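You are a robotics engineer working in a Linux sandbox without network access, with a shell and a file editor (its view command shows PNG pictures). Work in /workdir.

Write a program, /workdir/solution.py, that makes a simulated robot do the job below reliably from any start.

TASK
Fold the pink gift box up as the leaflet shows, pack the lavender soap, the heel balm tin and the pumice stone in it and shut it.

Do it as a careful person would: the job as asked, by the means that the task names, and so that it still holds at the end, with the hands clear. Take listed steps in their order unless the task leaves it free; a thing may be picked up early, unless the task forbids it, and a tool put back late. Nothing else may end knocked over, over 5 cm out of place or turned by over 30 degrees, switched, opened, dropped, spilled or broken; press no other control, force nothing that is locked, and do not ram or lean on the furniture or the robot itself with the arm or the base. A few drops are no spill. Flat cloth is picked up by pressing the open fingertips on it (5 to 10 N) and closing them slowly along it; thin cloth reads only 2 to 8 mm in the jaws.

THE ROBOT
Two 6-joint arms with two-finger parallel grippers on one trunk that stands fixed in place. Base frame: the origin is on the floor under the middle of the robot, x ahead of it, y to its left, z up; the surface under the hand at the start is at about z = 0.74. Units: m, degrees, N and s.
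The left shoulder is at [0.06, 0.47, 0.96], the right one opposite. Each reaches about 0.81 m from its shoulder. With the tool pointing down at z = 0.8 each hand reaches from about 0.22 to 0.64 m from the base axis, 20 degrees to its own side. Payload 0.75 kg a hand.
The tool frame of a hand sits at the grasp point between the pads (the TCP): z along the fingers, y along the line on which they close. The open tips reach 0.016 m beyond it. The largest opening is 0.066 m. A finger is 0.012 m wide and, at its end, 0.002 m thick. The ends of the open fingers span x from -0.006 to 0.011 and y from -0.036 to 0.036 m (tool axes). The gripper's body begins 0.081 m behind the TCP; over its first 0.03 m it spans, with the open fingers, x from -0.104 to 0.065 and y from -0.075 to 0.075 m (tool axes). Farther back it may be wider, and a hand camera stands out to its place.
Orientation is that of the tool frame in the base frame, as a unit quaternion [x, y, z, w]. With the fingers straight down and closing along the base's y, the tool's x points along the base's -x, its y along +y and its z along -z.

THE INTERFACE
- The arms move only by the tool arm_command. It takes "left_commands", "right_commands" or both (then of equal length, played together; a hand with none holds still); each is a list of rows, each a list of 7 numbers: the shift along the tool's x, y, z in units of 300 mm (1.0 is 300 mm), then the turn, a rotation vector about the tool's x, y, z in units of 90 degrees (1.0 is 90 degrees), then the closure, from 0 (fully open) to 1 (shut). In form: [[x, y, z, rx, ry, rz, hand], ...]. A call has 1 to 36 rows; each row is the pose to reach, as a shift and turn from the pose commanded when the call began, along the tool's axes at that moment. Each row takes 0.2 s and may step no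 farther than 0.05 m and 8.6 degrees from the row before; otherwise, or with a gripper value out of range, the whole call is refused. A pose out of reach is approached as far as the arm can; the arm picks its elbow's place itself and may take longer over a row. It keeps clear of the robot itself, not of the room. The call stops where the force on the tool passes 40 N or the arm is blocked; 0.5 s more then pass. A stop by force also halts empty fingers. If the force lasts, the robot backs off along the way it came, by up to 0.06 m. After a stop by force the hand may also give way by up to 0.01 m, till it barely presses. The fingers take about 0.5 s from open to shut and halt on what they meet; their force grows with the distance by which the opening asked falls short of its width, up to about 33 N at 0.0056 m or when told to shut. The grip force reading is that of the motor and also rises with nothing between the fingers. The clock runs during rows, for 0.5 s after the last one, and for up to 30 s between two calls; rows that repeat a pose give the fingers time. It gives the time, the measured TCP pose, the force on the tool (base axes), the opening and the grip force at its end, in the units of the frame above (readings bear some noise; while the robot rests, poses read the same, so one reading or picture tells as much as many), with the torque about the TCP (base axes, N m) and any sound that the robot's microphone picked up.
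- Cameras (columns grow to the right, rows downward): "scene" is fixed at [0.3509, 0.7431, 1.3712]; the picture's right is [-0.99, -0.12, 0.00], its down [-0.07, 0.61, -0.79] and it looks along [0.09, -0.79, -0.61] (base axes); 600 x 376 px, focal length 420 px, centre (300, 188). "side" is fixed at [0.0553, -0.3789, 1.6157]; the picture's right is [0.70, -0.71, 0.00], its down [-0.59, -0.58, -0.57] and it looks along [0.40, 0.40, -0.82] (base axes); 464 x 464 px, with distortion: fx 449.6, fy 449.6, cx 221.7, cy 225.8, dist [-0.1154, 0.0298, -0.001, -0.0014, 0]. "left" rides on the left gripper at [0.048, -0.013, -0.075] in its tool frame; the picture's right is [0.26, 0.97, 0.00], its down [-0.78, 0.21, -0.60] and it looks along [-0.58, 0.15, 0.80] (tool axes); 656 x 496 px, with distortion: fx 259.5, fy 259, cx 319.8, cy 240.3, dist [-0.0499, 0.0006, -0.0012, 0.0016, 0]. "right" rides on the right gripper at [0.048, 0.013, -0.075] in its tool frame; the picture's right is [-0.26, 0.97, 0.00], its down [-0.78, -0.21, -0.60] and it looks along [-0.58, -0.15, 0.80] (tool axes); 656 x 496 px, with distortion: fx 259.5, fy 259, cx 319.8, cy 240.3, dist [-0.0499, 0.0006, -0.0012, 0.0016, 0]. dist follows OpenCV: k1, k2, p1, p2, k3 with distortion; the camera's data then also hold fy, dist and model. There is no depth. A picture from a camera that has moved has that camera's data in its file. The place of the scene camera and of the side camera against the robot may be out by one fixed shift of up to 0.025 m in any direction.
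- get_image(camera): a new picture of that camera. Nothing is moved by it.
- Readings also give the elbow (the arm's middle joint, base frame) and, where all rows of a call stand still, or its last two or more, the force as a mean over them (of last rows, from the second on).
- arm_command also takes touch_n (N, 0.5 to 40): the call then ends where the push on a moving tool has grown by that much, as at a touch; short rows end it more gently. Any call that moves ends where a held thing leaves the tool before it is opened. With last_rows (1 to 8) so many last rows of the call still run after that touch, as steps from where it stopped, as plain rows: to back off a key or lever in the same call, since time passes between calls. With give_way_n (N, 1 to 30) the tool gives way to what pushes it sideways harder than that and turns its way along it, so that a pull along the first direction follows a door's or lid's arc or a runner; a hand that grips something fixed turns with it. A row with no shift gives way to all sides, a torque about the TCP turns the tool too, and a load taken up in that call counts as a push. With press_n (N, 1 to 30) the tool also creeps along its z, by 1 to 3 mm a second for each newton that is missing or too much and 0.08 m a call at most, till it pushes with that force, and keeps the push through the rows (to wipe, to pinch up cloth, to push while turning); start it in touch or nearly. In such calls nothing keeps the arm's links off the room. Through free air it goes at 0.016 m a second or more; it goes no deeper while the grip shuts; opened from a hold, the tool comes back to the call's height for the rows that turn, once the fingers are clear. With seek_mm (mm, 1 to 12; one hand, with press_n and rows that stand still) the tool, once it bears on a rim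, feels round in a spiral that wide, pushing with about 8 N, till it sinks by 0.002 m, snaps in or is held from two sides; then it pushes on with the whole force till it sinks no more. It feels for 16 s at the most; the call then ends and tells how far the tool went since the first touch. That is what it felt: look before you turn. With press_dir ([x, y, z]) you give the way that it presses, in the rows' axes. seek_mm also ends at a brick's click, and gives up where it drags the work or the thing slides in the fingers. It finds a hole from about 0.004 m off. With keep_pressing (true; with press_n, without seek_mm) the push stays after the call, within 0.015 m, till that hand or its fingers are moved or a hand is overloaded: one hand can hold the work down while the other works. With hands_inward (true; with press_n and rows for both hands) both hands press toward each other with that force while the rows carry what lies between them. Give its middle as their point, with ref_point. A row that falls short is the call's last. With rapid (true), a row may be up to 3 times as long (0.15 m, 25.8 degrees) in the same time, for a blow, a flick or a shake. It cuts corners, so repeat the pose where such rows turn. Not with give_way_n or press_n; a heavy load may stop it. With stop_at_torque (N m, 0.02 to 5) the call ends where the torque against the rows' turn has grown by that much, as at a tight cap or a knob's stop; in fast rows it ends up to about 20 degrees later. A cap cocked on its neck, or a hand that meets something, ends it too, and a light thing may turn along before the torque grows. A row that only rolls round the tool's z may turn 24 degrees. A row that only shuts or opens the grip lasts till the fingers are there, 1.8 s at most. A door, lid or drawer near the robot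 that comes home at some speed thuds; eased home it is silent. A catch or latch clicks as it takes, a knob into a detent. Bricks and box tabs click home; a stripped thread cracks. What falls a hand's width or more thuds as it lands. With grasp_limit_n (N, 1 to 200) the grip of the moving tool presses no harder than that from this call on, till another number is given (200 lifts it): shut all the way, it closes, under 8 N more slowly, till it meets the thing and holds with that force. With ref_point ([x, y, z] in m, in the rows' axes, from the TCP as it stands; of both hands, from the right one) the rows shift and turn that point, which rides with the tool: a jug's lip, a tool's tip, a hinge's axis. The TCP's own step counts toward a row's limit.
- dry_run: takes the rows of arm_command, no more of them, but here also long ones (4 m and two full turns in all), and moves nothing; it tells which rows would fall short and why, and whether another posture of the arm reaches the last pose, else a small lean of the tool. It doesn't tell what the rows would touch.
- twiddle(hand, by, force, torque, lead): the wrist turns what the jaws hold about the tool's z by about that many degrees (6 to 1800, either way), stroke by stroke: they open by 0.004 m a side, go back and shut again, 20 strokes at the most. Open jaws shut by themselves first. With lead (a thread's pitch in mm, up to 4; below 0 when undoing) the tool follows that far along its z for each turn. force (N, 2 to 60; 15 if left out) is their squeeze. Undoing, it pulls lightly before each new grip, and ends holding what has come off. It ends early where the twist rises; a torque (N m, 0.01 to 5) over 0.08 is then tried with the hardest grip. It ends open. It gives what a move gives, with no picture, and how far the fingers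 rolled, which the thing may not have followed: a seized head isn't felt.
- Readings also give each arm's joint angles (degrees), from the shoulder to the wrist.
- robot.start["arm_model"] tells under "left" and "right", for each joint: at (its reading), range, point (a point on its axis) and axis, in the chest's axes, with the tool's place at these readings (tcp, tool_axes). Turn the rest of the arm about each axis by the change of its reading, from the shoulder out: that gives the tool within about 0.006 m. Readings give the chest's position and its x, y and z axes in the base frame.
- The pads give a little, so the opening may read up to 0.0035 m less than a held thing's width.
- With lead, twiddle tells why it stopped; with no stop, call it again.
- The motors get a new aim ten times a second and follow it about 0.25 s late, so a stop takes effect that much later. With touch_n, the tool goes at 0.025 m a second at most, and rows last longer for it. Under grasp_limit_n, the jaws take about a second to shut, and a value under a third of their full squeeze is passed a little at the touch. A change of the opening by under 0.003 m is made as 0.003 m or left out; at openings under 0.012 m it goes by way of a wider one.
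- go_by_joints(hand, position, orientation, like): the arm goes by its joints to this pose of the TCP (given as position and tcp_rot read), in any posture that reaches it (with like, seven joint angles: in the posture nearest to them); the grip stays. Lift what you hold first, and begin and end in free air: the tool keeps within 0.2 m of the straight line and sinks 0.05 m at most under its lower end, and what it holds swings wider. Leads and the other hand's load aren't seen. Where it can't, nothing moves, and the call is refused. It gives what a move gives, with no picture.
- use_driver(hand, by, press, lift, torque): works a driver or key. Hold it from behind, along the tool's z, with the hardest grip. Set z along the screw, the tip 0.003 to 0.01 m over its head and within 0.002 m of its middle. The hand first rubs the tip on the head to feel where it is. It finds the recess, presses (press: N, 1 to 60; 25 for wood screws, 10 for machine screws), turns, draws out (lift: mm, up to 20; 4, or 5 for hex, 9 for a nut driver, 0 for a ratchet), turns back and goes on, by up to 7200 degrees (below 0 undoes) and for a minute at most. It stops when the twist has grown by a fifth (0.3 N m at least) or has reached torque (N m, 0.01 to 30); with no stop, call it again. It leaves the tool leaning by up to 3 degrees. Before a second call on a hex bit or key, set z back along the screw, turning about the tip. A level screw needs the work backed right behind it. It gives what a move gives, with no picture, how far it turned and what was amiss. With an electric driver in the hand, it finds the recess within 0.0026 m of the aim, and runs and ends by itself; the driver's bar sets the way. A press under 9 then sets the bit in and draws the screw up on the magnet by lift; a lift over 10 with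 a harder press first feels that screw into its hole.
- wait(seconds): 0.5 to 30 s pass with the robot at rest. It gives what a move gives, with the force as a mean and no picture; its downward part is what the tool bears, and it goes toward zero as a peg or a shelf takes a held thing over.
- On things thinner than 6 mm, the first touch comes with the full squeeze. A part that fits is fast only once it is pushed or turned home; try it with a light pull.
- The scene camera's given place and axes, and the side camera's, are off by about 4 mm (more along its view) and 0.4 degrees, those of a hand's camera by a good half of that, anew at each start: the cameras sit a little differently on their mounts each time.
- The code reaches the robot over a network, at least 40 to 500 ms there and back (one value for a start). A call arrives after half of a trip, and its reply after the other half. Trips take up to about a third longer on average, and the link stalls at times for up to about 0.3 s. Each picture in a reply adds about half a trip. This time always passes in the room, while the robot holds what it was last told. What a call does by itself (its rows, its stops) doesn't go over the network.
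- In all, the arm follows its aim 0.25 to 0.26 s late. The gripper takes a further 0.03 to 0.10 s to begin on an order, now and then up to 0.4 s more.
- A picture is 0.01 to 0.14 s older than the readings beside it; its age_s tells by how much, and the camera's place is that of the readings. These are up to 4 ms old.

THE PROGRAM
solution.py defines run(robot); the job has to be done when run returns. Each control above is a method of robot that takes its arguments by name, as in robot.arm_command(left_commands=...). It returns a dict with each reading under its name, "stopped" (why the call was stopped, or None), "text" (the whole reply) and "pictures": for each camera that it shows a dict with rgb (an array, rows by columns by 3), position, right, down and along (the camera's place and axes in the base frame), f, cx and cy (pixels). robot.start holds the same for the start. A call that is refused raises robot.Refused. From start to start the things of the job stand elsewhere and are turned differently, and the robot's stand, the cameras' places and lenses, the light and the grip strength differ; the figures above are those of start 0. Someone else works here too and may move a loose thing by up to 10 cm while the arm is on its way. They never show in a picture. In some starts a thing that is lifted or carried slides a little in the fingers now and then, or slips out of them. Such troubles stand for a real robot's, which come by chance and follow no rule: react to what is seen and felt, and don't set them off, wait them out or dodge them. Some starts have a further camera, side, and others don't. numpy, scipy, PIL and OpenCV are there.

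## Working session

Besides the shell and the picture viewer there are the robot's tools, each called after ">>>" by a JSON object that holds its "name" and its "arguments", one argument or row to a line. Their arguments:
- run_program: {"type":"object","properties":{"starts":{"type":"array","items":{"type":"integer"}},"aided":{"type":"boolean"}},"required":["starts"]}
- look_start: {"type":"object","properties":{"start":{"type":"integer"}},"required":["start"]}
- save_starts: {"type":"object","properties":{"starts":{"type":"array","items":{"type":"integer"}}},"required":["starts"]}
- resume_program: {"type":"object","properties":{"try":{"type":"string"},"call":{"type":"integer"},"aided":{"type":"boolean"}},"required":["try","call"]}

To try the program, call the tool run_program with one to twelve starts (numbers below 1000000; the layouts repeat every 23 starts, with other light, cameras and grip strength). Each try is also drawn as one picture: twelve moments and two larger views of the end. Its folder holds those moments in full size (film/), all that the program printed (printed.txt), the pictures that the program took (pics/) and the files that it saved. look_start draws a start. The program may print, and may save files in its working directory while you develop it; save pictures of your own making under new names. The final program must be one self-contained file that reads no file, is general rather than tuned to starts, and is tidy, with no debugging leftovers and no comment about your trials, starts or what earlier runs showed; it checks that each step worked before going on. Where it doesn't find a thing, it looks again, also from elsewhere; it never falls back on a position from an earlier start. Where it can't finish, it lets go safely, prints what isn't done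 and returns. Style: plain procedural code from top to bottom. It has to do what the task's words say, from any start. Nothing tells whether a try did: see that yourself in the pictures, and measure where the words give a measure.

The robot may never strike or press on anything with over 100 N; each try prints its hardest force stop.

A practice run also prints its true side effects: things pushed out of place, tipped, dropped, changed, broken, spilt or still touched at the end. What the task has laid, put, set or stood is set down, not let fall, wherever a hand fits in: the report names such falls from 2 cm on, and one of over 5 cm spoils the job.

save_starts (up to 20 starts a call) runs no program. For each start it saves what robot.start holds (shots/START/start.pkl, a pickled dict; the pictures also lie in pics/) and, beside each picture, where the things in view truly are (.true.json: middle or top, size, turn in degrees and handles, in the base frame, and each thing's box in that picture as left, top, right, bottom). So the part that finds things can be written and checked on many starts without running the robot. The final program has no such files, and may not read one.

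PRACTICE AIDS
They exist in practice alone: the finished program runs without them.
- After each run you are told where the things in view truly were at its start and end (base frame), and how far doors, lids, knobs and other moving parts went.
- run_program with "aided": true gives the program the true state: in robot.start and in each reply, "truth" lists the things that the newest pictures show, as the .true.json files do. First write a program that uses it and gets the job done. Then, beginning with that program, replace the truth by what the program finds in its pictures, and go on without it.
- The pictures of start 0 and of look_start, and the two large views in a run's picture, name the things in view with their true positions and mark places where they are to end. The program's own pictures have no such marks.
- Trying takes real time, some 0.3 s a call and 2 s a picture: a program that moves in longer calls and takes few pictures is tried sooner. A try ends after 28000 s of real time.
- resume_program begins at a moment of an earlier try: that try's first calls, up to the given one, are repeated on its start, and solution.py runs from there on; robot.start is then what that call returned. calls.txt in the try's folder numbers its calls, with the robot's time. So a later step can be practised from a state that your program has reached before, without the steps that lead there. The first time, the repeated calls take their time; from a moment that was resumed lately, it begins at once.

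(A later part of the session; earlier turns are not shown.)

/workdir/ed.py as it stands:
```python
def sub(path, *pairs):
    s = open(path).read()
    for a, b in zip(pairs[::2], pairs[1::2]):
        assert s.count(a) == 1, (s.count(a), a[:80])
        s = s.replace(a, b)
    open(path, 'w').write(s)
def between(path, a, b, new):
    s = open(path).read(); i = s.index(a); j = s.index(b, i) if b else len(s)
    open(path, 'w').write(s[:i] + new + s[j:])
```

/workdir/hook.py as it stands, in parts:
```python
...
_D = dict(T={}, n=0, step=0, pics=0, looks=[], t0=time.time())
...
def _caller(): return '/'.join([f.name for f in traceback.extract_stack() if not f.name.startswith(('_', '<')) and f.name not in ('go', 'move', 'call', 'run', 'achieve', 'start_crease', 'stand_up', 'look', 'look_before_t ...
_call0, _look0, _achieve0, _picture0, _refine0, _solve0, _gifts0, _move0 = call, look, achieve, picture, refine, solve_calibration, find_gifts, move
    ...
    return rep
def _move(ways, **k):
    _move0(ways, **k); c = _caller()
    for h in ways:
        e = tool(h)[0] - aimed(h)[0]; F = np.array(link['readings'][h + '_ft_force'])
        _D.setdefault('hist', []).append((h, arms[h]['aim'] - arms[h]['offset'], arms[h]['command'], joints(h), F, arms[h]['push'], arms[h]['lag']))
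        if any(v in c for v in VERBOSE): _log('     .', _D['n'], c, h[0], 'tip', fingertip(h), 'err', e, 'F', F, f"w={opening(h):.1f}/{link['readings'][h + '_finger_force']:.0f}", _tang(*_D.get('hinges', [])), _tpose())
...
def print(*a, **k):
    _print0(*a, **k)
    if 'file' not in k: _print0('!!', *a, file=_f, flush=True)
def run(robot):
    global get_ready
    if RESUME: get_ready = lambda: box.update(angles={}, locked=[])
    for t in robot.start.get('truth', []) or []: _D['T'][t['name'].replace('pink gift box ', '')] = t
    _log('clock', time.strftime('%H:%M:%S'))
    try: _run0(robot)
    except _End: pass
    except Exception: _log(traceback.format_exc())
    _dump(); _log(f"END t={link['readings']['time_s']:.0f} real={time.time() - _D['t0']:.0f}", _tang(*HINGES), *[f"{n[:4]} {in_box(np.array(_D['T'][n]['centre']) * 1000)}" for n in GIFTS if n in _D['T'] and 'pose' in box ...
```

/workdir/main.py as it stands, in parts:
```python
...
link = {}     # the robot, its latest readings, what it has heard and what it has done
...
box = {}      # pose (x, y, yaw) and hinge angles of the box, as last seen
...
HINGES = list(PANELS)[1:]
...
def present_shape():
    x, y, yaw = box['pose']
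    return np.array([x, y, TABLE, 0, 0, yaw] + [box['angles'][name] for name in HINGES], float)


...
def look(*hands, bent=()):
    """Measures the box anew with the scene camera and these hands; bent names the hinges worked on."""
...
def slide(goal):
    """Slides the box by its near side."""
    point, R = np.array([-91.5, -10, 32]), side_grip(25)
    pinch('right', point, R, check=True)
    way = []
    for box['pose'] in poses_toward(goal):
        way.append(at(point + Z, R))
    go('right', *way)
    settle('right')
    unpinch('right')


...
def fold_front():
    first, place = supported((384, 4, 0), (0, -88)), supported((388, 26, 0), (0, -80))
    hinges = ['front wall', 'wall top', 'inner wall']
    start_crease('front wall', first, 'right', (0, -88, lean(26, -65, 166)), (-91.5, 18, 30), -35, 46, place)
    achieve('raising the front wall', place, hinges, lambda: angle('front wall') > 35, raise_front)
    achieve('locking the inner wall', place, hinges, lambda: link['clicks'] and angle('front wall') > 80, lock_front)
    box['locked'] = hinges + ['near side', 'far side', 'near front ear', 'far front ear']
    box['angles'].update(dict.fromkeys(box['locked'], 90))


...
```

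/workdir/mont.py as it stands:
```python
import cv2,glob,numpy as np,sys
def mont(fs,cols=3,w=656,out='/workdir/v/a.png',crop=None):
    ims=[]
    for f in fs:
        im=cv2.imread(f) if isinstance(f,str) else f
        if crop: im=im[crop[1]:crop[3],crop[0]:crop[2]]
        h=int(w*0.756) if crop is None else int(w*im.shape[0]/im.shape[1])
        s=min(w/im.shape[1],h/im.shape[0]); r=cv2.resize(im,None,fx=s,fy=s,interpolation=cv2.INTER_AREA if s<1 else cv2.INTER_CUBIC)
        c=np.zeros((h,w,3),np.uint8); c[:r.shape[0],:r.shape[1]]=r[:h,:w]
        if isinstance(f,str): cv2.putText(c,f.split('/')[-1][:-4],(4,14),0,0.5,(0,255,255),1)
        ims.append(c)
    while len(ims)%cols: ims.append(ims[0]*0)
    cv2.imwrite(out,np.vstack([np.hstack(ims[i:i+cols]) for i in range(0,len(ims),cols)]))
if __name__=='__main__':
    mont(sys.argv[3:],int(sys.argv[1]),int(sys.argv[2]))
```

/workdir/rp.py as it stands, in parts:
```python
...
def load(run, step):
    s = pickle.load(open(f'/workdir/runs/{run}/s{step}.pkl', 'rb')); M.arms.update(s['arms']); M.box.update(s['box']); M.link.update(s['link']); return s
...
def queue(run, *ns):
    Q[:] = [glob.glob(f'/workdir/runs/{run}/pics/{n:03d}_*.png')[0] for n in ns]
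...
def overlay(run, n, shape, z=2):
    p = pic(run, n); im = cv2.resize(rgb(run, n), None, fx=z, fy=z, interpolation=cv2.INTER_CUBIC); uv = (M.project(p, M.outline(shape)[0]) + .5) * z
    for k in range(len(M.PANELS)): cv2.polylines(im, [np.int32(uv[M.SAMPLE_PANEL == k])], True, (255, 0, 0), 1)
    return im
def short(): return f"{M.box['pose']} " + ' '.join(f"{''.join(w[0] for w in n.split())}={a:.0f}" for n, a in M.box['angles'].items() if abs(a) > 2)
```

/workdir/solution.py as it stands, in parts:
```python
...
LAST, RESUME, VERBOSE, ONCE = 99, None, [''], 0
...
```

```bash
cd /workdir && cat > t7.py <<'EOF'
from rp import *
from mont import mont
ns=(191,192,193)
load('053_start131', 4)
M.box['angles'].update({'near side': 85, 'near front ear': -8, 'near back ear': -8})
k = 6 + M.HINGES.index('near side')
r0, s0 = M.refine, M.scan
def r(*a, **kw):
    o = r0(*a, **kw); print('refine', o[0][[0,1,5,k]], o[1:]); return o
def s(*a):
    o = s0(*a); print('scan', o[[0,1,5,k]]); return o
M.refine, M.scan = r, s
queue('052_start131', *ns); M.look('left', 'right', bent=['near side']); print(short())
a = M.present_shape(); b = a.copy(); b[k] = 85
ims = [overlay('052_start131', 191, x, 6)[140*6:240*6, 215*6:345*6] for x in (a, b)]
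cv2.imwrite('v/a.png', np.hstack(ims))
EOF
python3 t7.py
```

```text
refine [402.8  10.7  -0.1  85. ] (np.int64(409), np.float64(0.9533799533799534))
scan [402.8  10.7  -0.1  85. ]
refine [402.4  10.5  -0.1  58.4] (np.int64(482), np.float64(0.964))
[402.4  10.5  -0.1] ns=58 nfe=-7 nbe=-8 fs=89 ffe=-4 fbe=-4
```

View /workdir/v/a.png

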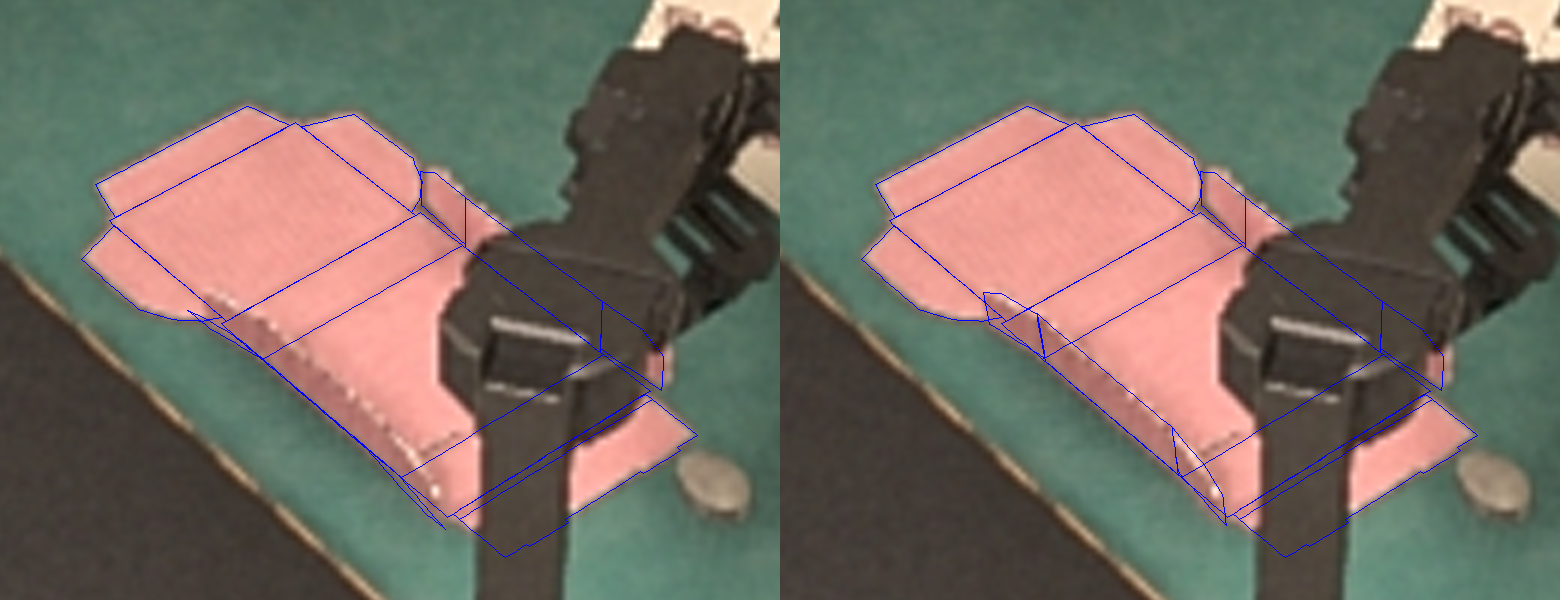

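```bash
cd /workdir && python3 - <<'EOF'
from ed import *
sub('hook.py', """def _move(ways, **k):
    _move0(ways, **k); c = _caller()""", """def _move(ways, **k):
    if 'SPLIT' in VERBOSE and _caller().endswith('lock_front') and len(ways) == 1 and len(ways['right']) > 1:
        for w in ways['right']: _move({'right': [w]}); _call0('get_image', camera='right'); _call0('get_image', camera='left')
        return
    _move0(ways, **k); c = _caller()""")
EOF
./mk 12 "('053_start118',12)" "['','SPLIT']" 1; grep -h "lock_front r" runs/0{47,48,49,50,51,53}*/log.txt | grep -E "w=5[6-9]\.|w=60\." | sed 's/  */ /g' | cut -c28-150 | head -50
```

```text
t r tip [ -3.7 -63.5 53.5] err [-3.7 4.1 2.3] F [4.1 6.6 0.9] w=58.8/1 fw=90 wt=60 iw=10 ns=85 fs=84 nfe=94 ffe=95 [387. 21
t r tip [ -2.7 -63.3 53. ] err [-2.7 4.4 1.8] F [4.7 5.7 1.1] w=58.2/1 fw=90 wt=59 iw=10 ns=85 fs=84 nfe=95 ffe=97 [393. 19
t r tip [ -2.4 -64.4 53.8] err [-2.4 3.4 2.6] F [4.8 4.7 1.8] w=58.0/1 fw=91 wt=57 iw=10 ns=84 fs=83 nfe=96 ffe=98 [385. 24
t r tip [ -2.4 -63. 53.7] err [-2.3 4.7 2.5] F [4.4 5.7 0.2] w=58.1/1 fw=90 wt=58 iw=10 ns=85 fs=84 nfe=94 ffe=97 [389. 15.
t r tip [ -3. -64.3 53.4] err [-2.9 3.5 2.2] F [5.7 5.4 1.1] w=58.6/1 fw=91 wt=57 iw=10 ns=85 fs=84 nfe=95 ffe=96 [388. 22.
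t r tip [ -3.1 -62.7 52.5] err [-3.1 5. 1.3] F [4.8 5.8 0.2] w=57.7/0 fw=91 wt=61 iw=10 ns=85 fs=85 nfe=96 ffe=96 [389. 24.
t r tip [ -2.8 -63.5 53.6] err [-2.8 4.2 2.4] F [5.3 5.5 1.6] w=58.5/1 fw=91 wt=58 iw=10 ns=84 fs=84 nfe=97 ffe=96 [390. 28
t r tip [ -3.2 -64.5 52.8] err [-3.1 3.1 1.6] F [4.7 6.4 0.7] w=58.1/1 fw=91 wt=59 iw=10 ns=85 fs=85 nfe=96 ffe=96 [398. 22
t r tip [ -1.4 -62.4 54. ] err [-1.4 5.2 2.8] F [4.9 7.1 0.7] w=58.2/2 fw=90 wt=58 iw=10 ns=86 fs=84 nfe=94 ffe=95 [392. 23
t r tip [ -2.8 -64.7 53.3] err [-2.7 3. 2.1] F [5.8 6.3 0.8] w=58.6/1 fw=90 wt=61 iw=10 ns=86 fs=84 nfe=93 ffe=96 [390. 17.
t r tip [ -2.4 -64.3 52.7] err [-2.3 3.4 1.5] F [4.8 5.8 0.7] w=58.2/1 fw=91 wt=57 iw=10 ns=85 fs=84 nfe=96 ffe=97 [382. 25
t r tip [ -3.5 -63.5 52.7] err [-3.5 4.2 1.5] F [4.9 5.3 0.6] w=58.8/1 fw=90 wt=61 iw=11 ns=84 fs=84 nfe=96 ffe=96 [395. 17
t r tip [ -3.7 -62.6 52.6] err [-3.6 5.1 1.4] F [5.5 6.8 1. ] w=58.4/1 fw=90 wt=60 iw=10 ns=86 fs=85 nfe=93 ffe=95 [388. 26
t r tip [ -2.2 -62.2 53.6] err [-2.3 5.4 2.4] F [5.1 6.4 1.3] w=58.0/1 fw=89 wt=61 iw=10 ns=85 fs=84 nfe=93 ffe=95 [392. 24
t r tip [ -2.4 -63.3 53.5] err [-2.5 4.3 2.3] F [7.3 6.5 0.5] w=58.9/1 fw=88 wt=64 iw=10 ns=87 fs=85 nfe=90 ffe=93 [394. 37
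t r tip [ -1.3 -64.3 54.8] err [-1.3 3.3 3.6] F [5.9 6.4 1. ] w=58.2/1 fw=90 wt=56 iw=10 ns=85 fs=84 nfe=93 ffe=95 [389. 21
t r tip [ -2.9 -64.1 52.7] err [-2.8 3.7 1.5] F [5.2 5.7 1.2] w=58.4/1 fw=90 wt=60 iw=10 ns=86 fs=85 nfe=94 ffe=96 [393. 22
t r tip [ -3. -63.4 53.2] err [-2.9 4.3 1.9] F [4.6 6.7 0.9] w=58.1/1 fw=91 wt=58 iw=10 ns=86 fs=85 nfe=94 ffe=95 [395. 21.
t r tip [ -2.9 -62.6 54.1] err [-2.9 5.1 2.9] F [4.9 5.9 0.9] w=58.0/1 fw=89 wt=61 iw=11 ns=85 fs=85 nfe=93 ffe=94 [391. 22
t r tip [ -3.9 -63. 52.8] err [-3.9 4.6 1.6] F [4.8 5.2 0.9] w=58.7/1 fw=90 wt=61 iw=10 ns=86 fs=85 nfe=94 ffe=95 [381. 20.
t r tip [ -2.6 -64.4 52.6] err [-2.6 3.2 1.3] F [4.8 4.7 0.6] w=58.0/1 fw=91 wt=58 iw=10 ns=86 fs=84 nfe=94 ffe=96 [394. 20
t r tip [ -2.3 -64.3 52.5] err [-2.2 3.4 1.3] F [5.6 5.6 1.7] w=58.1/0 fw=91 wt=57 iw=10 ns=85 fs=84 nfe=96 ffe=97 [390. 23
t r tip [ -2.8 -62.9 53.2] err [-2.7 4.8 2. ] F [4.5 5. 1.4] w=58.8/1 fw=90 wt=59 iw=10 ns=85 fs=83 nfe=94 ffe=97 [397. 21.
t r tip [ -2.9 -63.1 52.8] err [-2.8 4.6 1.6] F [4.2 5.3 0.1] w=58.5/1 fw=90 wt=60 iw=10 ns=86 fs=84 nfe=93 ffe=97 [395. 18
t r tip [ -2. -64.3 53.9] err [-2. 3.4 2.7] F [5.5 5.2 0.4] w=58.8/1 fw=91 wt=57 iw=10 ns=85 fs=85 nfe=95 ffe=95 [387. 22. 
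t r tip [ -2.5 -61.9 53.9] err [-2.4 5.7 2.7] F [4.9 6.5 1. ] w=58.8/1 fw=90 wt=58 iw=11 ns=84 fs=83 nfe=96 ffe=97 [389. 21
t r tip [ -1.8 -62.9 54.2] err [-1.8 4.7 3. ] F [4.3 4.9 1.9] w=58.1/1 fw=89 wt=59 iw=10 ns=86 fs=85 nfe=93 ffe=93 [390. 22
t r tip [ 0.6 -64.2 61.2] err [0.6 3.3 9.9] F [ 1.7 0.6 10.9] w=58.3/0 fw=77 wt=28 iw=-0 ns=86 fs=84 nfe=88 ffe=88 [391. 18
t r tip [ 2.4 -57.6 51.1] err [ 2.4 -4.1 -2.3] F [-7.1 -9.3 1.9] w=57.4/1 fw=81 wt=17 iw=0 ns=87 fs=82 nfe=89 ffe=88 [389. 
t r tip [ 2.2 -58.3 51.1] err [ 2.2 -4.9 -2.3] F [-6.9 -9.2 2.5] w=59.2/0 fw=80 wt=16 iw=1 ns=78 fs=80 nfe=87 ffe=87 [392. 
t r tip [ 0.8 -58.3 50.9] err [ 0.9 -4.7 -2.4] F [-6.1 -8.5 1.9] w=57.1/1 fw=82 wt=15 iw=1 ns=88 fs=76 nfe=89 ffe=87 [388. 
t r tip [ 1.3 -57.5 50.8] err [ 1.3 -4. -2.5] F [-7.1 -9.4 2.2] w=57.4/1 fw=84 wt=15 iw=1 ns=75 fs=75 nfe=88 ffe=88 [391. 2
t r tip [ -3.3 -63.6 53.4] err [-3.3 4.1 2.2] F [5.1 5. 1.2] w=58.5/0 fw=91 wt=56 iw=10 ns=83 fs=84 nfe=98 ffe=97 [389. 23.
```

>>> {"name": "resume_program", "arguments": {
  "try": "053_start118",
  "call": 394,
  "aided": true
}}

```text
start 118: the program ran to its end; ended at 737 s after 1 calls; force stops 0; side effects: none; picture: runs/054_start118/film.png
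truly, at the start (base frame, m): pink gift box middle [0.343, 0.138, 0.741], turned 72.0 degrees; lavender soap middle [0.598, 0.068, 0.752], turned -15.0 degrees; pink gift box inside top [0.342, 0.138, 0.743], turned 72.0 degrees; heel balm tin middle [0.581, -0.033, 0.752], turned -48.0 degrees; pumice stone middle [0.543, -0.108, 0.751], turned -39.0 degrees; pink gift box right side middle [0.379, 0.248, 0.741], turned to 0.0 degrees (shut 90.0, open 0.0); pink gift box right back ear middle [0.284, 0.279, 0.741], turned to 0.0 degrees (shut 90.0, open 0.0); pink gift box right front ear middle [0.476, 0.216, 0.741], turned to -0.0 degrees (shut 90.0, open 0.0); pink gift box back wall middle [0.247, 0.169, 0.741], turned to -0.0 degrees (shut 90.0, open 0.0); pink gift box front wall middle [0.439, 0.106, 0.741], turned to -0.0 degrees (shut 90.0, open 0.0); pink gift box left front ear middle [0.405, -0.004, 0.741], turned to -0.0 degrees (shut 90.0, open 0.0); pink gift box wall top middle [0.465, 0.098, 0.741], turned to -0.0 degrees (shut 90.0, open 0.0); pink gift box right lid wing middle [0.186, 0.3, 0.741], turned to 0.0 degrees (shut 90.0, open 0.0); pink gift box left side middle [0.307, 0.028, 0.741], turned to 0.0 degrees (shut 90.0, open 0.0); pink gift box inner wall middle [0.491, 0.09, 0.741], turned to -0.0 degrees (shut 90.0, open 0.0); pink gift box lid middle [0.157, 0.199, 0.741], turned to -0.0 degrees (shut 90.0, open 0.0)
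truly, at the end (base frame, m): pink gift box middle [0.39, 0.019, 0.741], turned 0.0 degrees; lavender soap middle [0.304, 0.517, 0.752], turned 62.0 degrees; pink gift box inside top [0.39, 0.021, 0.743], turned 0.0 degrees; heel balm tin middle [0.564, -0.221, 0.752], turned -62.0 degrees; pumice stone middle [0.624, -0.289, 0.751], turned -26.0 degrees; pink gift box inner wall middle [0.39, -0.101, 0.806], turned to 1.5 degrees (shut 90.0, open 0.0); pink gift box wall top middle [0.39, -0.09, 0.781], turned to 16.5 degrees (shut 90.0, open 0.0); pink gift box lid flap middle [0.391, 0.306, 0.743], turned to 0.2 degrees (shut 90.0, open 0.0); pink gift box lid middle [0.391, 0.215, 0.743], turned to -0.8 degrees (shut 90.0, open 0.0); pink gift box left lid wing middle [0.286, 0.219, 0.743], turned to 1.3 degrees (shut 90.0, open 0.0); pink gift box right lid wing middle [0.496, 0.218, 0.743], turned to 1.3 degrees (shut 90.0, open 0.0); pink gift box front wall middle [0.39, -0.073, 0.76], turned to 49.5 degrees (shut 90.0, open 0.0); pink gift box left back ear middle [0.325, 0.095, 0.767], turned to 85.6 degrees (shut 90.0, open 0.0); pink gift box back wall middle [0.391, 0.12, 0.742], turned to 1.1 degrees (shut 90.0, open 0.0); pink gift box left front ear middle [0.326, -0.056, 0.767], turned to 85.8 degrees (shut 90.0, open 0.0); pink gift box right front ear middle [0.455, -0.057, 0.768], turned to 85.7 degrees (shut 90.0, open 0.0)
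truly, parts that move: pink gift box right side turns from 90 (shut) to 0 (open) degrees: 0 at the start, 0 to 143.1 on the way, 84 at the end; pink gift box right back ear turns from 90 (shut) to 0 (open) degrees: 0 at the start, -19.3 to 145.9 on the way, 84.6 at the end; pink gift box right front ear turns from 90 (shut) to 0 (open) degrees: -0 at the start, -19.3 to 148 on the way, 85.7 at the end; pink gift box back wall turns from 90 (shut) to 0 (open) degrees: -0 at the start, -1.7 to 9.1 on the way, 1.1 at the end; pink gift box front wall turns from 90 (shut) to 0 (open) degrees: -0 at the start, -0.1 to 90.6 on the way, 49.5 at the end; pink gift box left front ear turns from 90 (shut) to 0 (open) degrees: -0 at the start, -39.9 to 148 on the way, 85.8 at the end; pink gift box wall top turns from 90 (shut) to 0 (open) degrees: -0 at the start, -0 to 34.7 on the way, 16.5 at the end; pink gift box right lid wing turns from 90 (shut) to 0 (open) degrees: 0 at the start, 0 to 3.9 on the way, 1.3 at the end
```

```bash
cd /workdir && cat runs/054_start118/log.txt | tail -12 | cut -c1-150; python3 - <<'EOF'
from ed import *
sub('hook.py', """    global get_ready
    if RESUME: get_ready = lambda: box.update(angles={}, locked=[])""", """    global get_ready, make_room
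    if RESUME: get_ready = lambda: box.update(angles={}, locked=[])
    if RESUME: make_room = lambda: _D.update(step=sum(' aside' in l for l in open(f'/workdir/runs/{RESUME[0]}/log.txt') if l[0] == 'S'))""")
EOF
./mk 12 "('053_start118',12)" "['','SPLIT']" 1
```

```text
            ~~~~~~~~~~^^^^^
  File "solution.py", line 1548, in _gifts
    g = _gifts0(pic); T = _D['T']
  File "solution.py", line 804, in find_gifts
    on_box = cv2.dilate(silhouette(pic['pink'].shape, project(pic, outline(present_shape())[0])), np.ones((9, 9))) > 0
                                                                           ~~~~~~~~~~~~~^^
  File "solution.py", line 527, in present_shape
    x, y, yaw = box['pose']
                ~~~^^^^^^^^
KeyError: 'pose'

END t=736 real=1022 fw=50 wt=16 iw=2 bw=1 lid=-1 flap=0 nfe=86 nbe=86 nw=1 ffe=86 fw=1
```

>>> {"name": "resume_program", "arguments": {
  "try": "053_start118",
  "call": 394,
  "aided": true
}}

```text
start 118: the program ran to its end; ended at 737 s after 0 calls; force stops 0; side effects: none; picture: runs/055_start118/film.png
truly, at the start (base frame, m): pink gift box middle [0.343, 0.138, 0.741], turned 72.0 degrees; lavender soap middle [0.598, 0.068, 0.752], turned -15.0 degrees; pink gift box inside top [0.342, 0.138, 0.743], turned 72.0 degrees; heel balm tin middle [0.581, -0.033, 0.752], turned -48.0 degrees; pumice stone middle [0.543, -0.108, 0.751], turned -39.0 degrees; pink gift box right side middle [0.379, 0.248, 0.741], turned to 0.0 degrees (shut 90.0, open 0.0); pink gift box right back ear middle [0.284, 0.279, 0.741], turned to 0.0 degrees (shut 90.0, open 0.0); pink gift box right front ear middle [0.476, 0.216, 0.741], turned to -0.0 degrees (shut 90.0, open 0.0); pink gift box back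 wall middle [0.247, 0.169, 0.741], turned to -0.0 degrees (shut 90.0, open 0.0); pink gift box front wall middle [0.439, 0.106, 0.741], turned to -0.0 degrees (shut 90.0, open 0.0); pink gift box left front ear middle [0.405, -0.004, 0.741], turned to -0.0 degrees (shut 90.0, open 0.0); pink gift box wall top middle [0.465, 0.098, 0.741], turned to -0.0 degrees (shut 90.0, open 0.0); pink gift box right lid wing middle [0.186, 0.3, 0.741], turned to 0.0 degrees (shut 90.0, open 0.0); pink gift box left side middle [0.307, 0.028, 0.741], turned to 0.0 degrees (shut 90.0, open 0.0); pink gift box inner wall middle [0.491, 0.09, 0.741], turned to -0.0 degrees (shut 90.0, open 0.0); pink gift box lid middle [0.157, 0.199, 0.741], turned to -0.0 degrees (shut 90.0, open 0.0)
truly, at the end (base frame, m): pink gift box middle [0.39, 0.019, 0.741], turned 0.0 degrees; lavender soap middle [0.304, 0.517, 0.752], turned 62.0 degrees; pink gift box inside top [0.39, 0.021, 0.743], turned 0.0 degrees; heel balm tin middle [0.564, -0.221, 0.752], turned -62.0 degrees; pumice stone middle [0.624, -0.289, 0.751], turned -26.0 degrees; pink gift box inner wall middle [0.39, -0.101, 0.806], turned to 1.5 degrees (shut 90.0, open 0.0); pink gift box wall top middle [0.39, -0.09, 0.781], turned to 16.5 degrees (shut 90.0, open 0.0); pink gift box lid flap middle [0.391, 0.306, 0.743], turned to 0.2 degrees (shut 90.0, open 0.0); pink gift box lid middle [0.391, 0.215, 0.743], turned to -0.8 degrees (shut 90.0, open 0.0); pink gift box left lid wing middle [0.286, 0.219, 0.743], turned to 1.3 degrees (shut 90.0, open 0.0); pink gift box right lid wing middle [0.496, 0.218, 0.743], turned to 1.3 degrees (shut 90.0, open 0.0); pink gift box front wall middle [0.39, -0.073, 0.76], turned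 to 49.5 degrees (shut 90.0, open 0.0); pink gift box left back ear middle [0.325, 0.095, 0.767], turned to 85.6 degrees (shut 90.0, open 0.0); pink gift box back wall middle [0.391, 0.12, 0.742], turned to 1.1 degrees (shut 90.0, open 0.0); pink gift box left front ear middle [0.326, -0.056, 0.767], turned to 85.8 degrees (shut 90.0, open 0.0); pink gift box right front ear middle [0.455, -0.057, 0.768], turned to 85.7 degrees (shut 90.0, open 0.0)
truly, parts that move: pink gift box right side turns from 90 (shut) to 0 (open) degrees: 0 at the start, 0 to 0 on the way, 0 at the end; pink gift box right back ear turns from 90 (shut) to 0 (open) degrees: 0 at the start, 0 to 0 on the way, 0 at the end; pink gift box right front ear turns from 90 (shut) to 0 (open) degrees: -0 at the start, -0 to 85.7 on the way, 85.7 at the end; pink gift box back wall turns from 90 (shut) to 0 (open) degrees: -0 at the start, -0 to 1.1 on the way, 1.1 at the end; pink gift box front wall turns from 90 (shut) to 0 (open) degrees: -0 at the start, -0 to 49.5 on the way, 49.5 at the end; pink gift box left front ear turns from 90 (shut) to 0 (open) degrees: -0 at the start, -0 to 85.8 on the way, 85.8 at the end; pink gift box wall top turns from 90 (shut) to 0 (open) degrees: -0 at the start, -0 to 16.5 on the way, 16.5 at the end; pink gift box right lid wing turns from 90 (shut) to 0 (open) degrees: 0 at the start, 0 to 1.3 on the way, 1.3 at the end
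```

```bash
cd /workdir && cat runs/055_start118/log.txt | tail -12 | cut -c1-150
```

```text
                   ~~~~~~~~~^^^^^^^^^^^^^^^^^^^^^^^
  File "solution.py", line 935, in supported
    return next((pose for pose in shifted if from_edge(on_table(spot, pose)) > 20), shifted[-1])
  File "solution.py", line 935, in <genexpr>
    return next((pose for pose in shifted if from_edge(on_table(spot, pose)) > 20), shifted[-1])
                                             ~~~~~~~~~^^^^^^^^^^^^^^^^^^^^^^
  File "solution.py", line 170, in from_edge
    return -(places @ link['table'][:, :2].T + link['table'][:, 2]).max(-1)
                      ~~~~^^^^^^^^^
KeyError: 'table'

END t=736 real=0 fw=50 wt=16 iw=2 bw=1 lid=-1 flap=0 nfe=86 nbe=86 nw=1 ffe=86 fw=1
```

```bash
cd /workdir && python3 - <<'EOF'
from ed import *
sub('hook.py', """get_ready = lambda: box.update(angles={}, locked=[])""", """get_ready = lambda: (box.update(angles={}, locked=[]), link.update(table=pickle.load(open(f'/workdir/runs/{RESUME[0]}/s{RESUME[1]}.pkl', 'rb'))['link']['table']))""")
EOF
./mk 12 "('053_start118',12)" "['','SPLIT']" 1
```

```text
(no output)
```

>>> {"name": "resume_program", "arguments": {
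  "try": "053_start118",
  "call": 394,
  "aided": true
}}

```text
start 118: the program ran to its end; ended at 834 s after 105 calls; force stops 0; side effects: none; picture: runs/056_start118/film.png
truly, at the start (base frame, m): pink gift box middle [0.343, 0.138, 0.741], turned 72.0 degrees; lavender soap middle [0.598, 0.068, 0.752], turned -15.0 degrees; pink gift box inside top [0.342, 0.138, 0.743], turned 72.0 degrees; heel balm tin middle [0.581, -0.033, 0.752], turned -48.0 degrees; pumice stone middle [0.543, -0.108, 0.751], turned -39.0 degrees; pink gift box right side middle [0.379, 0.248, 0.741], turned to 0.0 degrees (shut 90.0, open 0.0); pink gift box right back ear middle [0.284, 0.279, 0.741], turned to 0.0 degrees (shut 90.0, open 0.0); pink gift box right front ear middle [0.476, 0.216, 0.741], turned to -0.0 degrees (shut 90.0, open 0.0); pink gift box back wall middle [0.247, 0.169, 0.741], turned to -0.0 degrees (shut 90.0, open 0.0); pink gift box front wall middle [0.439, 0.106, 0.741], turned to -0.0 degrees (shut 90.0, open 0.0); pink gift box left front ear middle [0.405, -0.004, 0.741], turned to -0.0 degrees (shut 90.0, open 0.0); pink gift box wall top middle [0.465, 0.098, 0.741], turned to -0.0 degrees (shut 90.0, open 0.0); pink gift box right lid wing middle [0.186, 0.3, 0.741], turned to 0.0 degrees (shut 90.0, open 0.0); pink gift box left side middle [0.307, 0.028, 0.741], turned to 0.0 degrees (shut 90.0, open 0.0); pink gift box inner wall middle [0.491, 0.09, 0.741], turned to -0.0 degrees (shut 90.0, open 0.0); pink gift box lid middle [0.157, 0.199, 0.741], turned to -0.0 degrees (shut 90.0, open 0.0)
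truly, at the end (base frame, m): pink gift box middle [0.392, 0.019, 0.741], turned 0.0 degrees; lavender soap middle [0.304, 0.517, 0.752], turned 62.0 degrees; pink gift box inside top [0.392, 0.02, 0.743], turned 0.0 degrees; heel balm tin middle [0.564, -0.221, 0.752], turned -62.0 degrees; pumice stone middle [0.624, -0.289, 0.751], turned -26.0 degrees; pink gift box lid flap middle [0.393, 0.306, 0.742], turned to 0.1 degrees (shut 90.0, open 0.0); pink gift box lid middle [0.393, 0.215, 0.742], turned to -1.1 degrees (shut 90.0, open 0.0); pink gift box wall top middle [0.391, -0.055, 0.789], turned to 91.8 degrees (shut 90.0, open 0.0); pink gift box left lid wing middle [0.288, 0.218, 0.743], turned to 1.3 degrees (shut 90.0, open 0.0); pink gift box right lid wing middle [0.498, 0.217, 0.743], turned to 1.3 degrees (shut 90.0, open 0.0); pink gift box front wall middle [0.391, -0.058, 0.766], turned to 89.4 degrees (shut 90.0, open 0.0); pink gift box inner wall middle [0.391, -0.051, 0.766], turned to 87.3 degrees (shut 90.0, open 0.0); pink gift box left front ear middle [0.329, -0.054, 0.765], turned to 89.6 degrees (shut 90.0, open 0.0); pink gift box back wall middle [0.392, 0.119, 0.742], turned to 1.1 degrees (shut 90.0, open 0.0); pink gift box left back ear middle [0.328, 0.094, 0.765], turned to 85.5 degrees (shut 90.0, open 0.0); pink gift box right front ear middle [0.454, -0.055, 0.766], turned to 89.6 degrees (shut 90.0, open 0.0)
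truly, parts that move: pink gift box right side turns from 90 (shut) to 0 (open) degrees: 0 at the start, 0 to 91.6 on the way, 89.4 at the end; pink gift box right back ear turns from 90 (shut) to 0 (open) degrees: 0 at the start, 0 to 84.6 on the way, 84.5 at the end; pink gift box right front ear turns from 90 (shut) to 0 (open) degrees: -0 at the start, -0 to 96.5 on the way, 89.6 at the end; pink gift box back wall turns from 90 (shut) to 0 (open) degrees: -0 at the start, -0 to 1.1 on the way, 1.1 at the end; pink gift box front wall turns from 90 (shut) to 0 (open) degrees: -0 at the start, -0 to 90.7 on the way, 89.4 at the end; pink gift box left front ear turns from 90 (shut) to 0 (open) degrees: -0 at the start, -0 to 96 on the way, 89.6 at the end; pink gift box wall top turns from 90 (shut) to 0 (open) degrees: -0 at the start, -0 to 98.9 on the way, 91.8 at the end; pink gift box right lid wing turns from 90 (shut) to 0 (open) degrees: 0 at the start, 0 to 1.3 on the way, 1.3 at the end
```

```bash
cd /workdir && ./S 056_start118 12 'lock_front|settle' 130 | head -34; ls runs/056_start118/pics | grep png | tail -50 | tr '\n' ' '
```

```text
S12 call 394 t=735 real=1 locking the inner wall
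 0 pin [389.2 21.9 -0.1] [-0.8 2.9 -0.1] 281/0.98 ffe=92(86) fbe=91(85)
.398 pin l [-3 54.1 14.1] [-2.4 -0.3 -1.4] [-3.7 2.7 4] w=0.0/24 fw=50 wt=16 iw=2 ns=87 fs=84 nfe=86 ffe=86 [390 19 0]
.399 pin l [-2 52.8 6.5] [-1.4 -1.6 1] [-5.8 4 20.6] w=0.0/24 fw=49 wt=16 iw=2 ns=87 fs=84 nfe=86 ffe=86 [390 18 0]
.402 swing r [-0.4 -175.5 130.1] [-0.4 -0.5 0.1] [2.3 1.3 2.8] w=0.0/26 fw=49 wt=16 iw=1 ns=87 fs=84 nfe=86 ffe=86 [391 18 0]
.403 r [1.9 -175.1 65.6] [1.8 -0.1 0.7] [1.3 1 3.2] w=0.0/25 fw=49 wt=16 iw=1 ns=87 fs=84 nfe=86 ffe=86 [391 18 0]
.404 r [-0.7 -145 57.7] [-0.6 -0.7 -0.8] [-5.4 -4.1 1.8] w=0.0/26 fw=49 wt=16 iw=1 ns=87 fs=84 nfe=86 ffe=86 [391 18 0]
.405 r [-1.4 -115.2 79] [-1.3 2.3 -0.1] [-4.2 -4.3 -2.1] w=0.0/26 fw=60 wt=16 iw=1 ns=87 fs=84 nfe=86 ffe=86 [391 18 0]
.406 r [-0.5 -89.8 87.9] [-0.5 2.5 1.1] [-6.4 -5.9 2.2] w=0.0/26 fw=76 wt=18 iw=2 ns=86 fs=84 nfe=88 ffe=87 [391 18 0]
.407 r [-3 -63.9 85.5] [-3 2.2 -0.5] [-6.3 -7.4 0.7] w=0.0/25 fw=90 wt=22 iw=4 ns=86 fs=84 nfe=90 ffe=92 [391 18 0]
.408 r [-2.8 -49.1 74.6] [-2.6 0.5 -1.7] [-6.3 -8.9 4.4] w=0.0/26 fw=91 wt=42 iw=11 ns=86 fs=84 nfe=92 ffe=94 [391 18 0]
.409 r [-2.8 -42.9 64.7] [-2.7 -0.1 -2] [-7.9 -10.1 3.2] w=0.0/26 fw=91 wt=59 iw=11 ns=86 fs=84 nfe=93 ffe=96 [391 18 0]
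.410 r [-1.9 -65 62.8] [-1.9 6.2 1.2] [6 9.1 0.3] w=58.0/1 fw=89 wt=61 iw=9 ns=87 fs=85 nfe=92 ffe=94 [391 18 0]
.411 r [-1.5 -63.8 52.1] [-1.5 3.8 0.9] [6 5.8 1] w=58.0/0 fw=89 wt=63 iw=10 ns=87 fs=85 nfe=92 ffe=94 [391 18 0]
.412 r [-0.5 -60.1 51.2] [-0.5 -1.5 -0] [-6.2 -5.8 6] w=45.2/2 fw=91 wt=64 iw=9 ns=87 fs=85 nfe=94 ffe=96 [391 18 0]
.413 r [0.1 -64.3 48.4] [0.1 -0.8 -1.3] [-6 -5.3 4.1] w=34.2/2 fw=90 wt=70 iw=11 ns=87 fs=86 nfe=95 ffe=96 [391 18 0]
.414 r [0.5 -69.7 47.1] [0.5 -1 -0.4] [5.2 4.1 6.6] w=23.2/5 fw=90 wt=77 iw=9 ns=87 fs=87 nfe=96 ffe=96 [391 18 0]
.415 r [0.4 -71.2 40] [0.4 -2.5 -2.5] [-3.8 -5.2 16.3] w=22.6/3 fw=89 wt=98 iw=16 ns=91 fs=91 nfe=93 ffe=93 [391 18 0]
.416 r [0.5 -71.2 38.4] [0.5 -2.4 -4] [-2.6 -3.1 13.2] w=22.9/4 fw=90 wt=99 iw=22 ns=92 fs=92 nfe=92 ffe=92 [391 18 0]
.417 r [-0.7 -66.1 33.7] [-0.7 -2.6 -4.1] [-5.4 -6.8 6.6] w=31.9/1 fw=90 wt=98 iw=20 ns=92 fs=92 nfe=92 ffe=92 [391 18 0]
.418 r [-1 -59.5 26.2] [-1 -1.6 -3.4] [-6.8 -6.6 4.4] w=43.2/1 fw=90 wt=98 iw=20 ns=92 fs=92 nfe=91 ffe=91 [391 18 0]
 STOP 419  stopped in row 2 (right hand): the held thing left the tool
.420 r [0.3 -62.3 20.8] [0.4 -1.1 -1.7] [-0.2 -0.9 7.6] w=33.3/3 fw=90 wt=99 iw=37 ns=92 fs=92 nfe=90 ffe=90 [392 18 0]
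 STOP 421  stopped in row 2 (right hand): the held thing left the tool
.422 r [-2 -64.4 15.1] [-1.9 -1.1 -2.6] [-5 -8.2 5.1] w=28.7/3 fw=90 wt=99 iw=51 ns=92 fs=92 nfe=90 ffe=90 [392 18 0]
.423 r [-0.9 -62 6.3] [-0.8 -0.3 -0.7] [-3.1 -3.6 4.2] w=33.9/4 fw=90 wt=98 iw=50 ns=92 fs=91 nfe=90 ffe=90 [392 18 0]
.424 r [0.9 -73.8 4.9] [0.9 -4.6 -1.9] [-0.5 -3.8 8.4] w=8.4/28 fw=90 wt=70 iw=110 ns=90 fs=88 nfe=90 ffe=90 [392 19 0]
.425 r [0.7 -73.8 4.8] [0.7 -0.4 -3] [8.8 9.4 6.2] w=8.4/28 fw=90 wt=70 iw=110 ns=90 fs=88 nfe=90 ffe=90 [392 19 0]
.426 r [0.4 -74.1 4.6] [0.4 -0.7 -2.8] [-3.4 -6.8 22.3] w=9.0/31 fw=90 wt=76 iw=104 ns=90 fs=89 nfe=90 ffe=90 [392 19 0]
.427 r [0.4 -75 4.2] [0.5 -1.5 -3] [-7.1 -12 27.1] w=10.7/33 fw=91 wt=78 iw=102 ns=90 fs=89 nfe=90 ffe=90 [392 19 0]
.428 r [0.3 -73.6 3.3] [0.1 -0.1 -4.7] [9.1 12 14.1] w=8.1/29 fw=90 wt=79 iw=102 ns=90 fs=89 nfe=90 ffe=90 [392 19 0]
 TXT 429  heard: click, click
.429 r [0.3 -74.8 3.4] [0.4 -1.5 -3.8] [-7.4 -14.4 26.8] w=10.4/33 fw=91 wt=80 iw=101 ns=90 fs=89 nfe=90 ffe=90 [392 19 0]
.430 r [-0.1 -74.3 4.1] [-0.2 -0.8 -5.9] [10.5 14.8 -7] w=8.4/28 fw=90 wt=80 iw=101 ns=90 fs=89 nfe=90 ffe=90 [392 19 0]
465_left.png 467_right.png 468_left.png 470_right.png 471_left.png 473_right.png 474_left.png 476_right.png 477_left.png 479_right.png 480_left.png 482_right.png 483_left.png 485_right.png 486_left.png 488_right.png 489_left.png 491_right.png 492_left.png 494_right.png 495_left.png 497_right.png 498_left.png 500_right.png 501_left.png 505_right.png 506_left.png 509_right.png 510_left.png 512_right.png 513_left.png 515_right.png 516_left.png 523_right.png 524_left.png 526_right.png 527_left.png 529_right.png 530_left.png 534_right.png 535_left.png 537_right.png 538_left.png 540_right.png 541_left.png 543_right.png 544_left.png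 550_scene.png 551_left.png 552_right.png 
```

```bash
cd /workdir && ls runs/056_start118/pics | grep png | awk -F_ '$1>408 && $1<466' | tr '\n' ' '; cd runs/056_start118/pics; F=$(ls | grep png | awk -F_ '$1>408 && $1<466'); python3 /workdir/mont.py 4 440 $(echo "$F" | grep right | sed -n '7,10p') $(echo "$F" | grep left | sed -n '7,10p')
```

```text
445_right.png 447_scene.png 448_left.png 451_scene.png 452_right.png 455_right.png 456_left.png 458_right.png 459_left.png 461_right.png 462_left.png 464_right.png 465_left.png Traceback (most recent call last):
  File "/workdir/mont.py", line 15, in <module>
    mont(sys.argv[3:],int(sys.argv[1]),int(sys.argv[2]))
    ~~~~^^^^^^^^^^^^^^^^^^^^^^^^^^^^^^^^^^^^^^^^^^^^^^^^
  File "/workdir/mont.py", line 13, in mont
    cv2.imwrite(out,np.vstack([np.hstack(ims[i:i+cols]) for i in range(0,len(ims),cols)]))
                    ~~~~~~~~~^^^^^^^^^^^^^^^^^^^^^^^^^^^^^^^^^^^^^^^^^^^^^^^^^^^^^^^^^^^^
    return _nx.concatenate(arrs, 0, dtype=dtype, casting=casting)
           ~~~~~~~~~~~~~~~^^^^^^^^^^^^^^^^^^^^^^^^^^^^^^^^^^^^^^^
ValueError: need at least one array to concatenate
```

View /workdir/v/a.png

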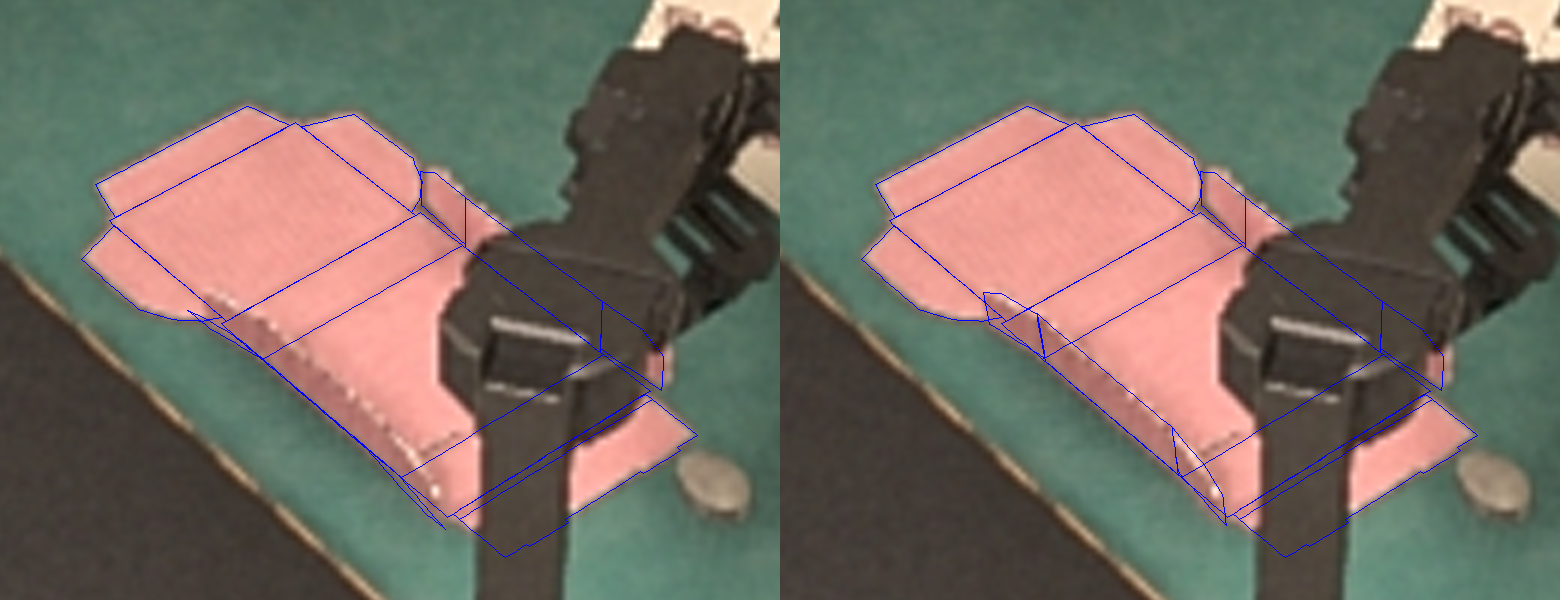

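```bash
cd /workdir/runs/056_start118/pics; python3 /workdir/mont.py 4 440 {470,473,476,479}_right.png {471,474,477,480}_left.png
```

```text
(no output)
```

View /workdir/v/a.png

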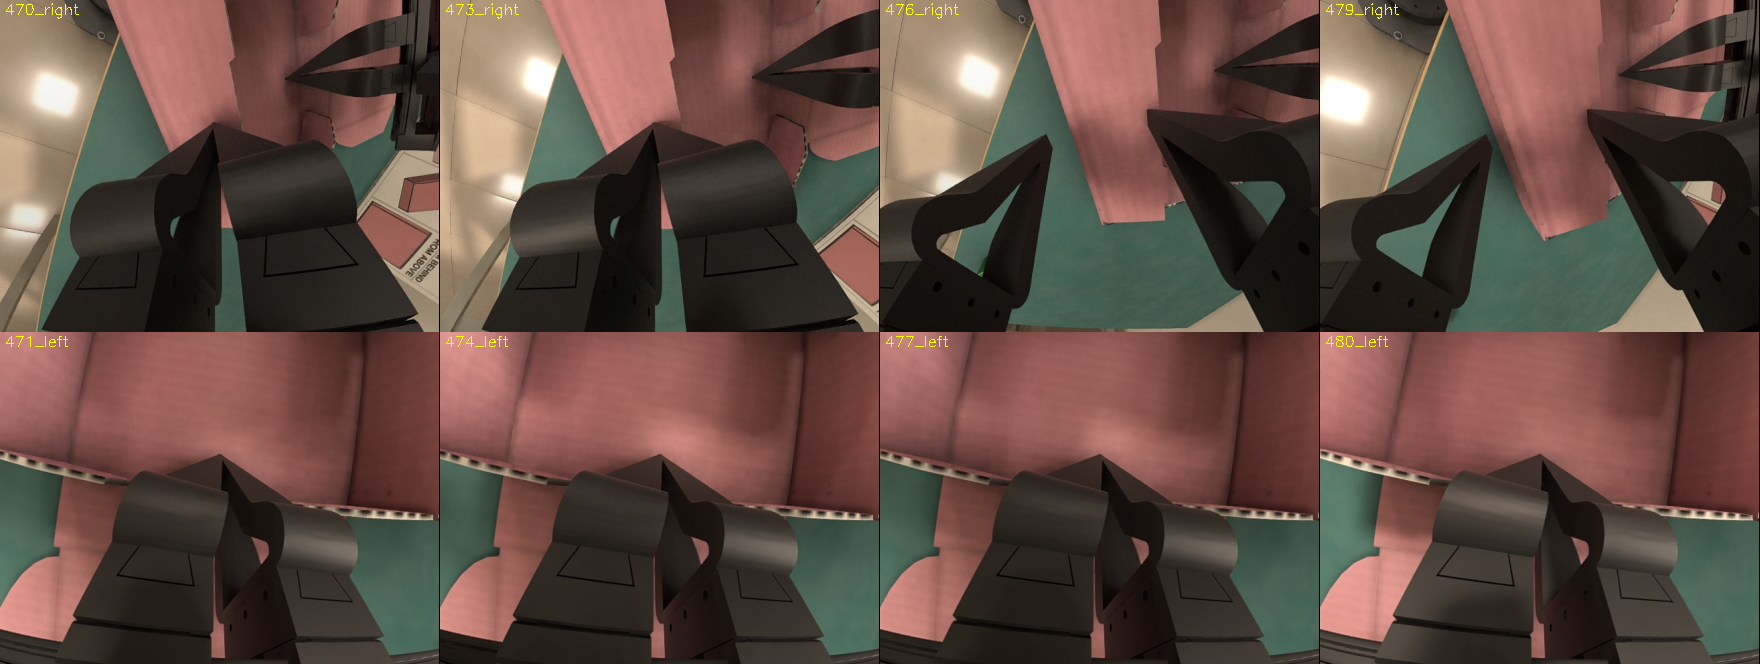

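```bash
cd /workdir/runs/052_start118/; ls pics | grep png | awk -F_ '$1>545' | tr '\n' ' '; ls film; cd pics; python3 /workdir/mont.py 3 560 594_right.png 609_right.png 629_right.png 645_right.png 660_right.png $(ls ../film/*.png | tail -3 | head -1)
```

```text
547_scene.png 548_left.png 551_scene.png 552_right.png 562_scene.png 563_left.png 564_right.png 565_right.png 570_right.png 578_scene.png 579_left.png 585_right.png 587_scene.png 588_left.png 589_right.png 590_right.png 594_right.png 602_scene.png 603_left.png 604_right.png 605_right.png 609_right.png 622_scene.png 623_left.png 624_right.png 625_right.png 629_right.png 638_scene.png 639_left.png 640_right.png 641_right.png 645_right.png 653_scene.png 654_left.png 655_right.png 656_right.png 660_right.png 668_scene.png 669_left.png 670_right.png 00_0s.png
01_148s.png
02_399s.png
03_532s.png
04_672s.png
05_759s.png
06_832s.png
07_948s.png
08_985s.png
09_1042s.png
10_1139s.png
11_1197s.png
```

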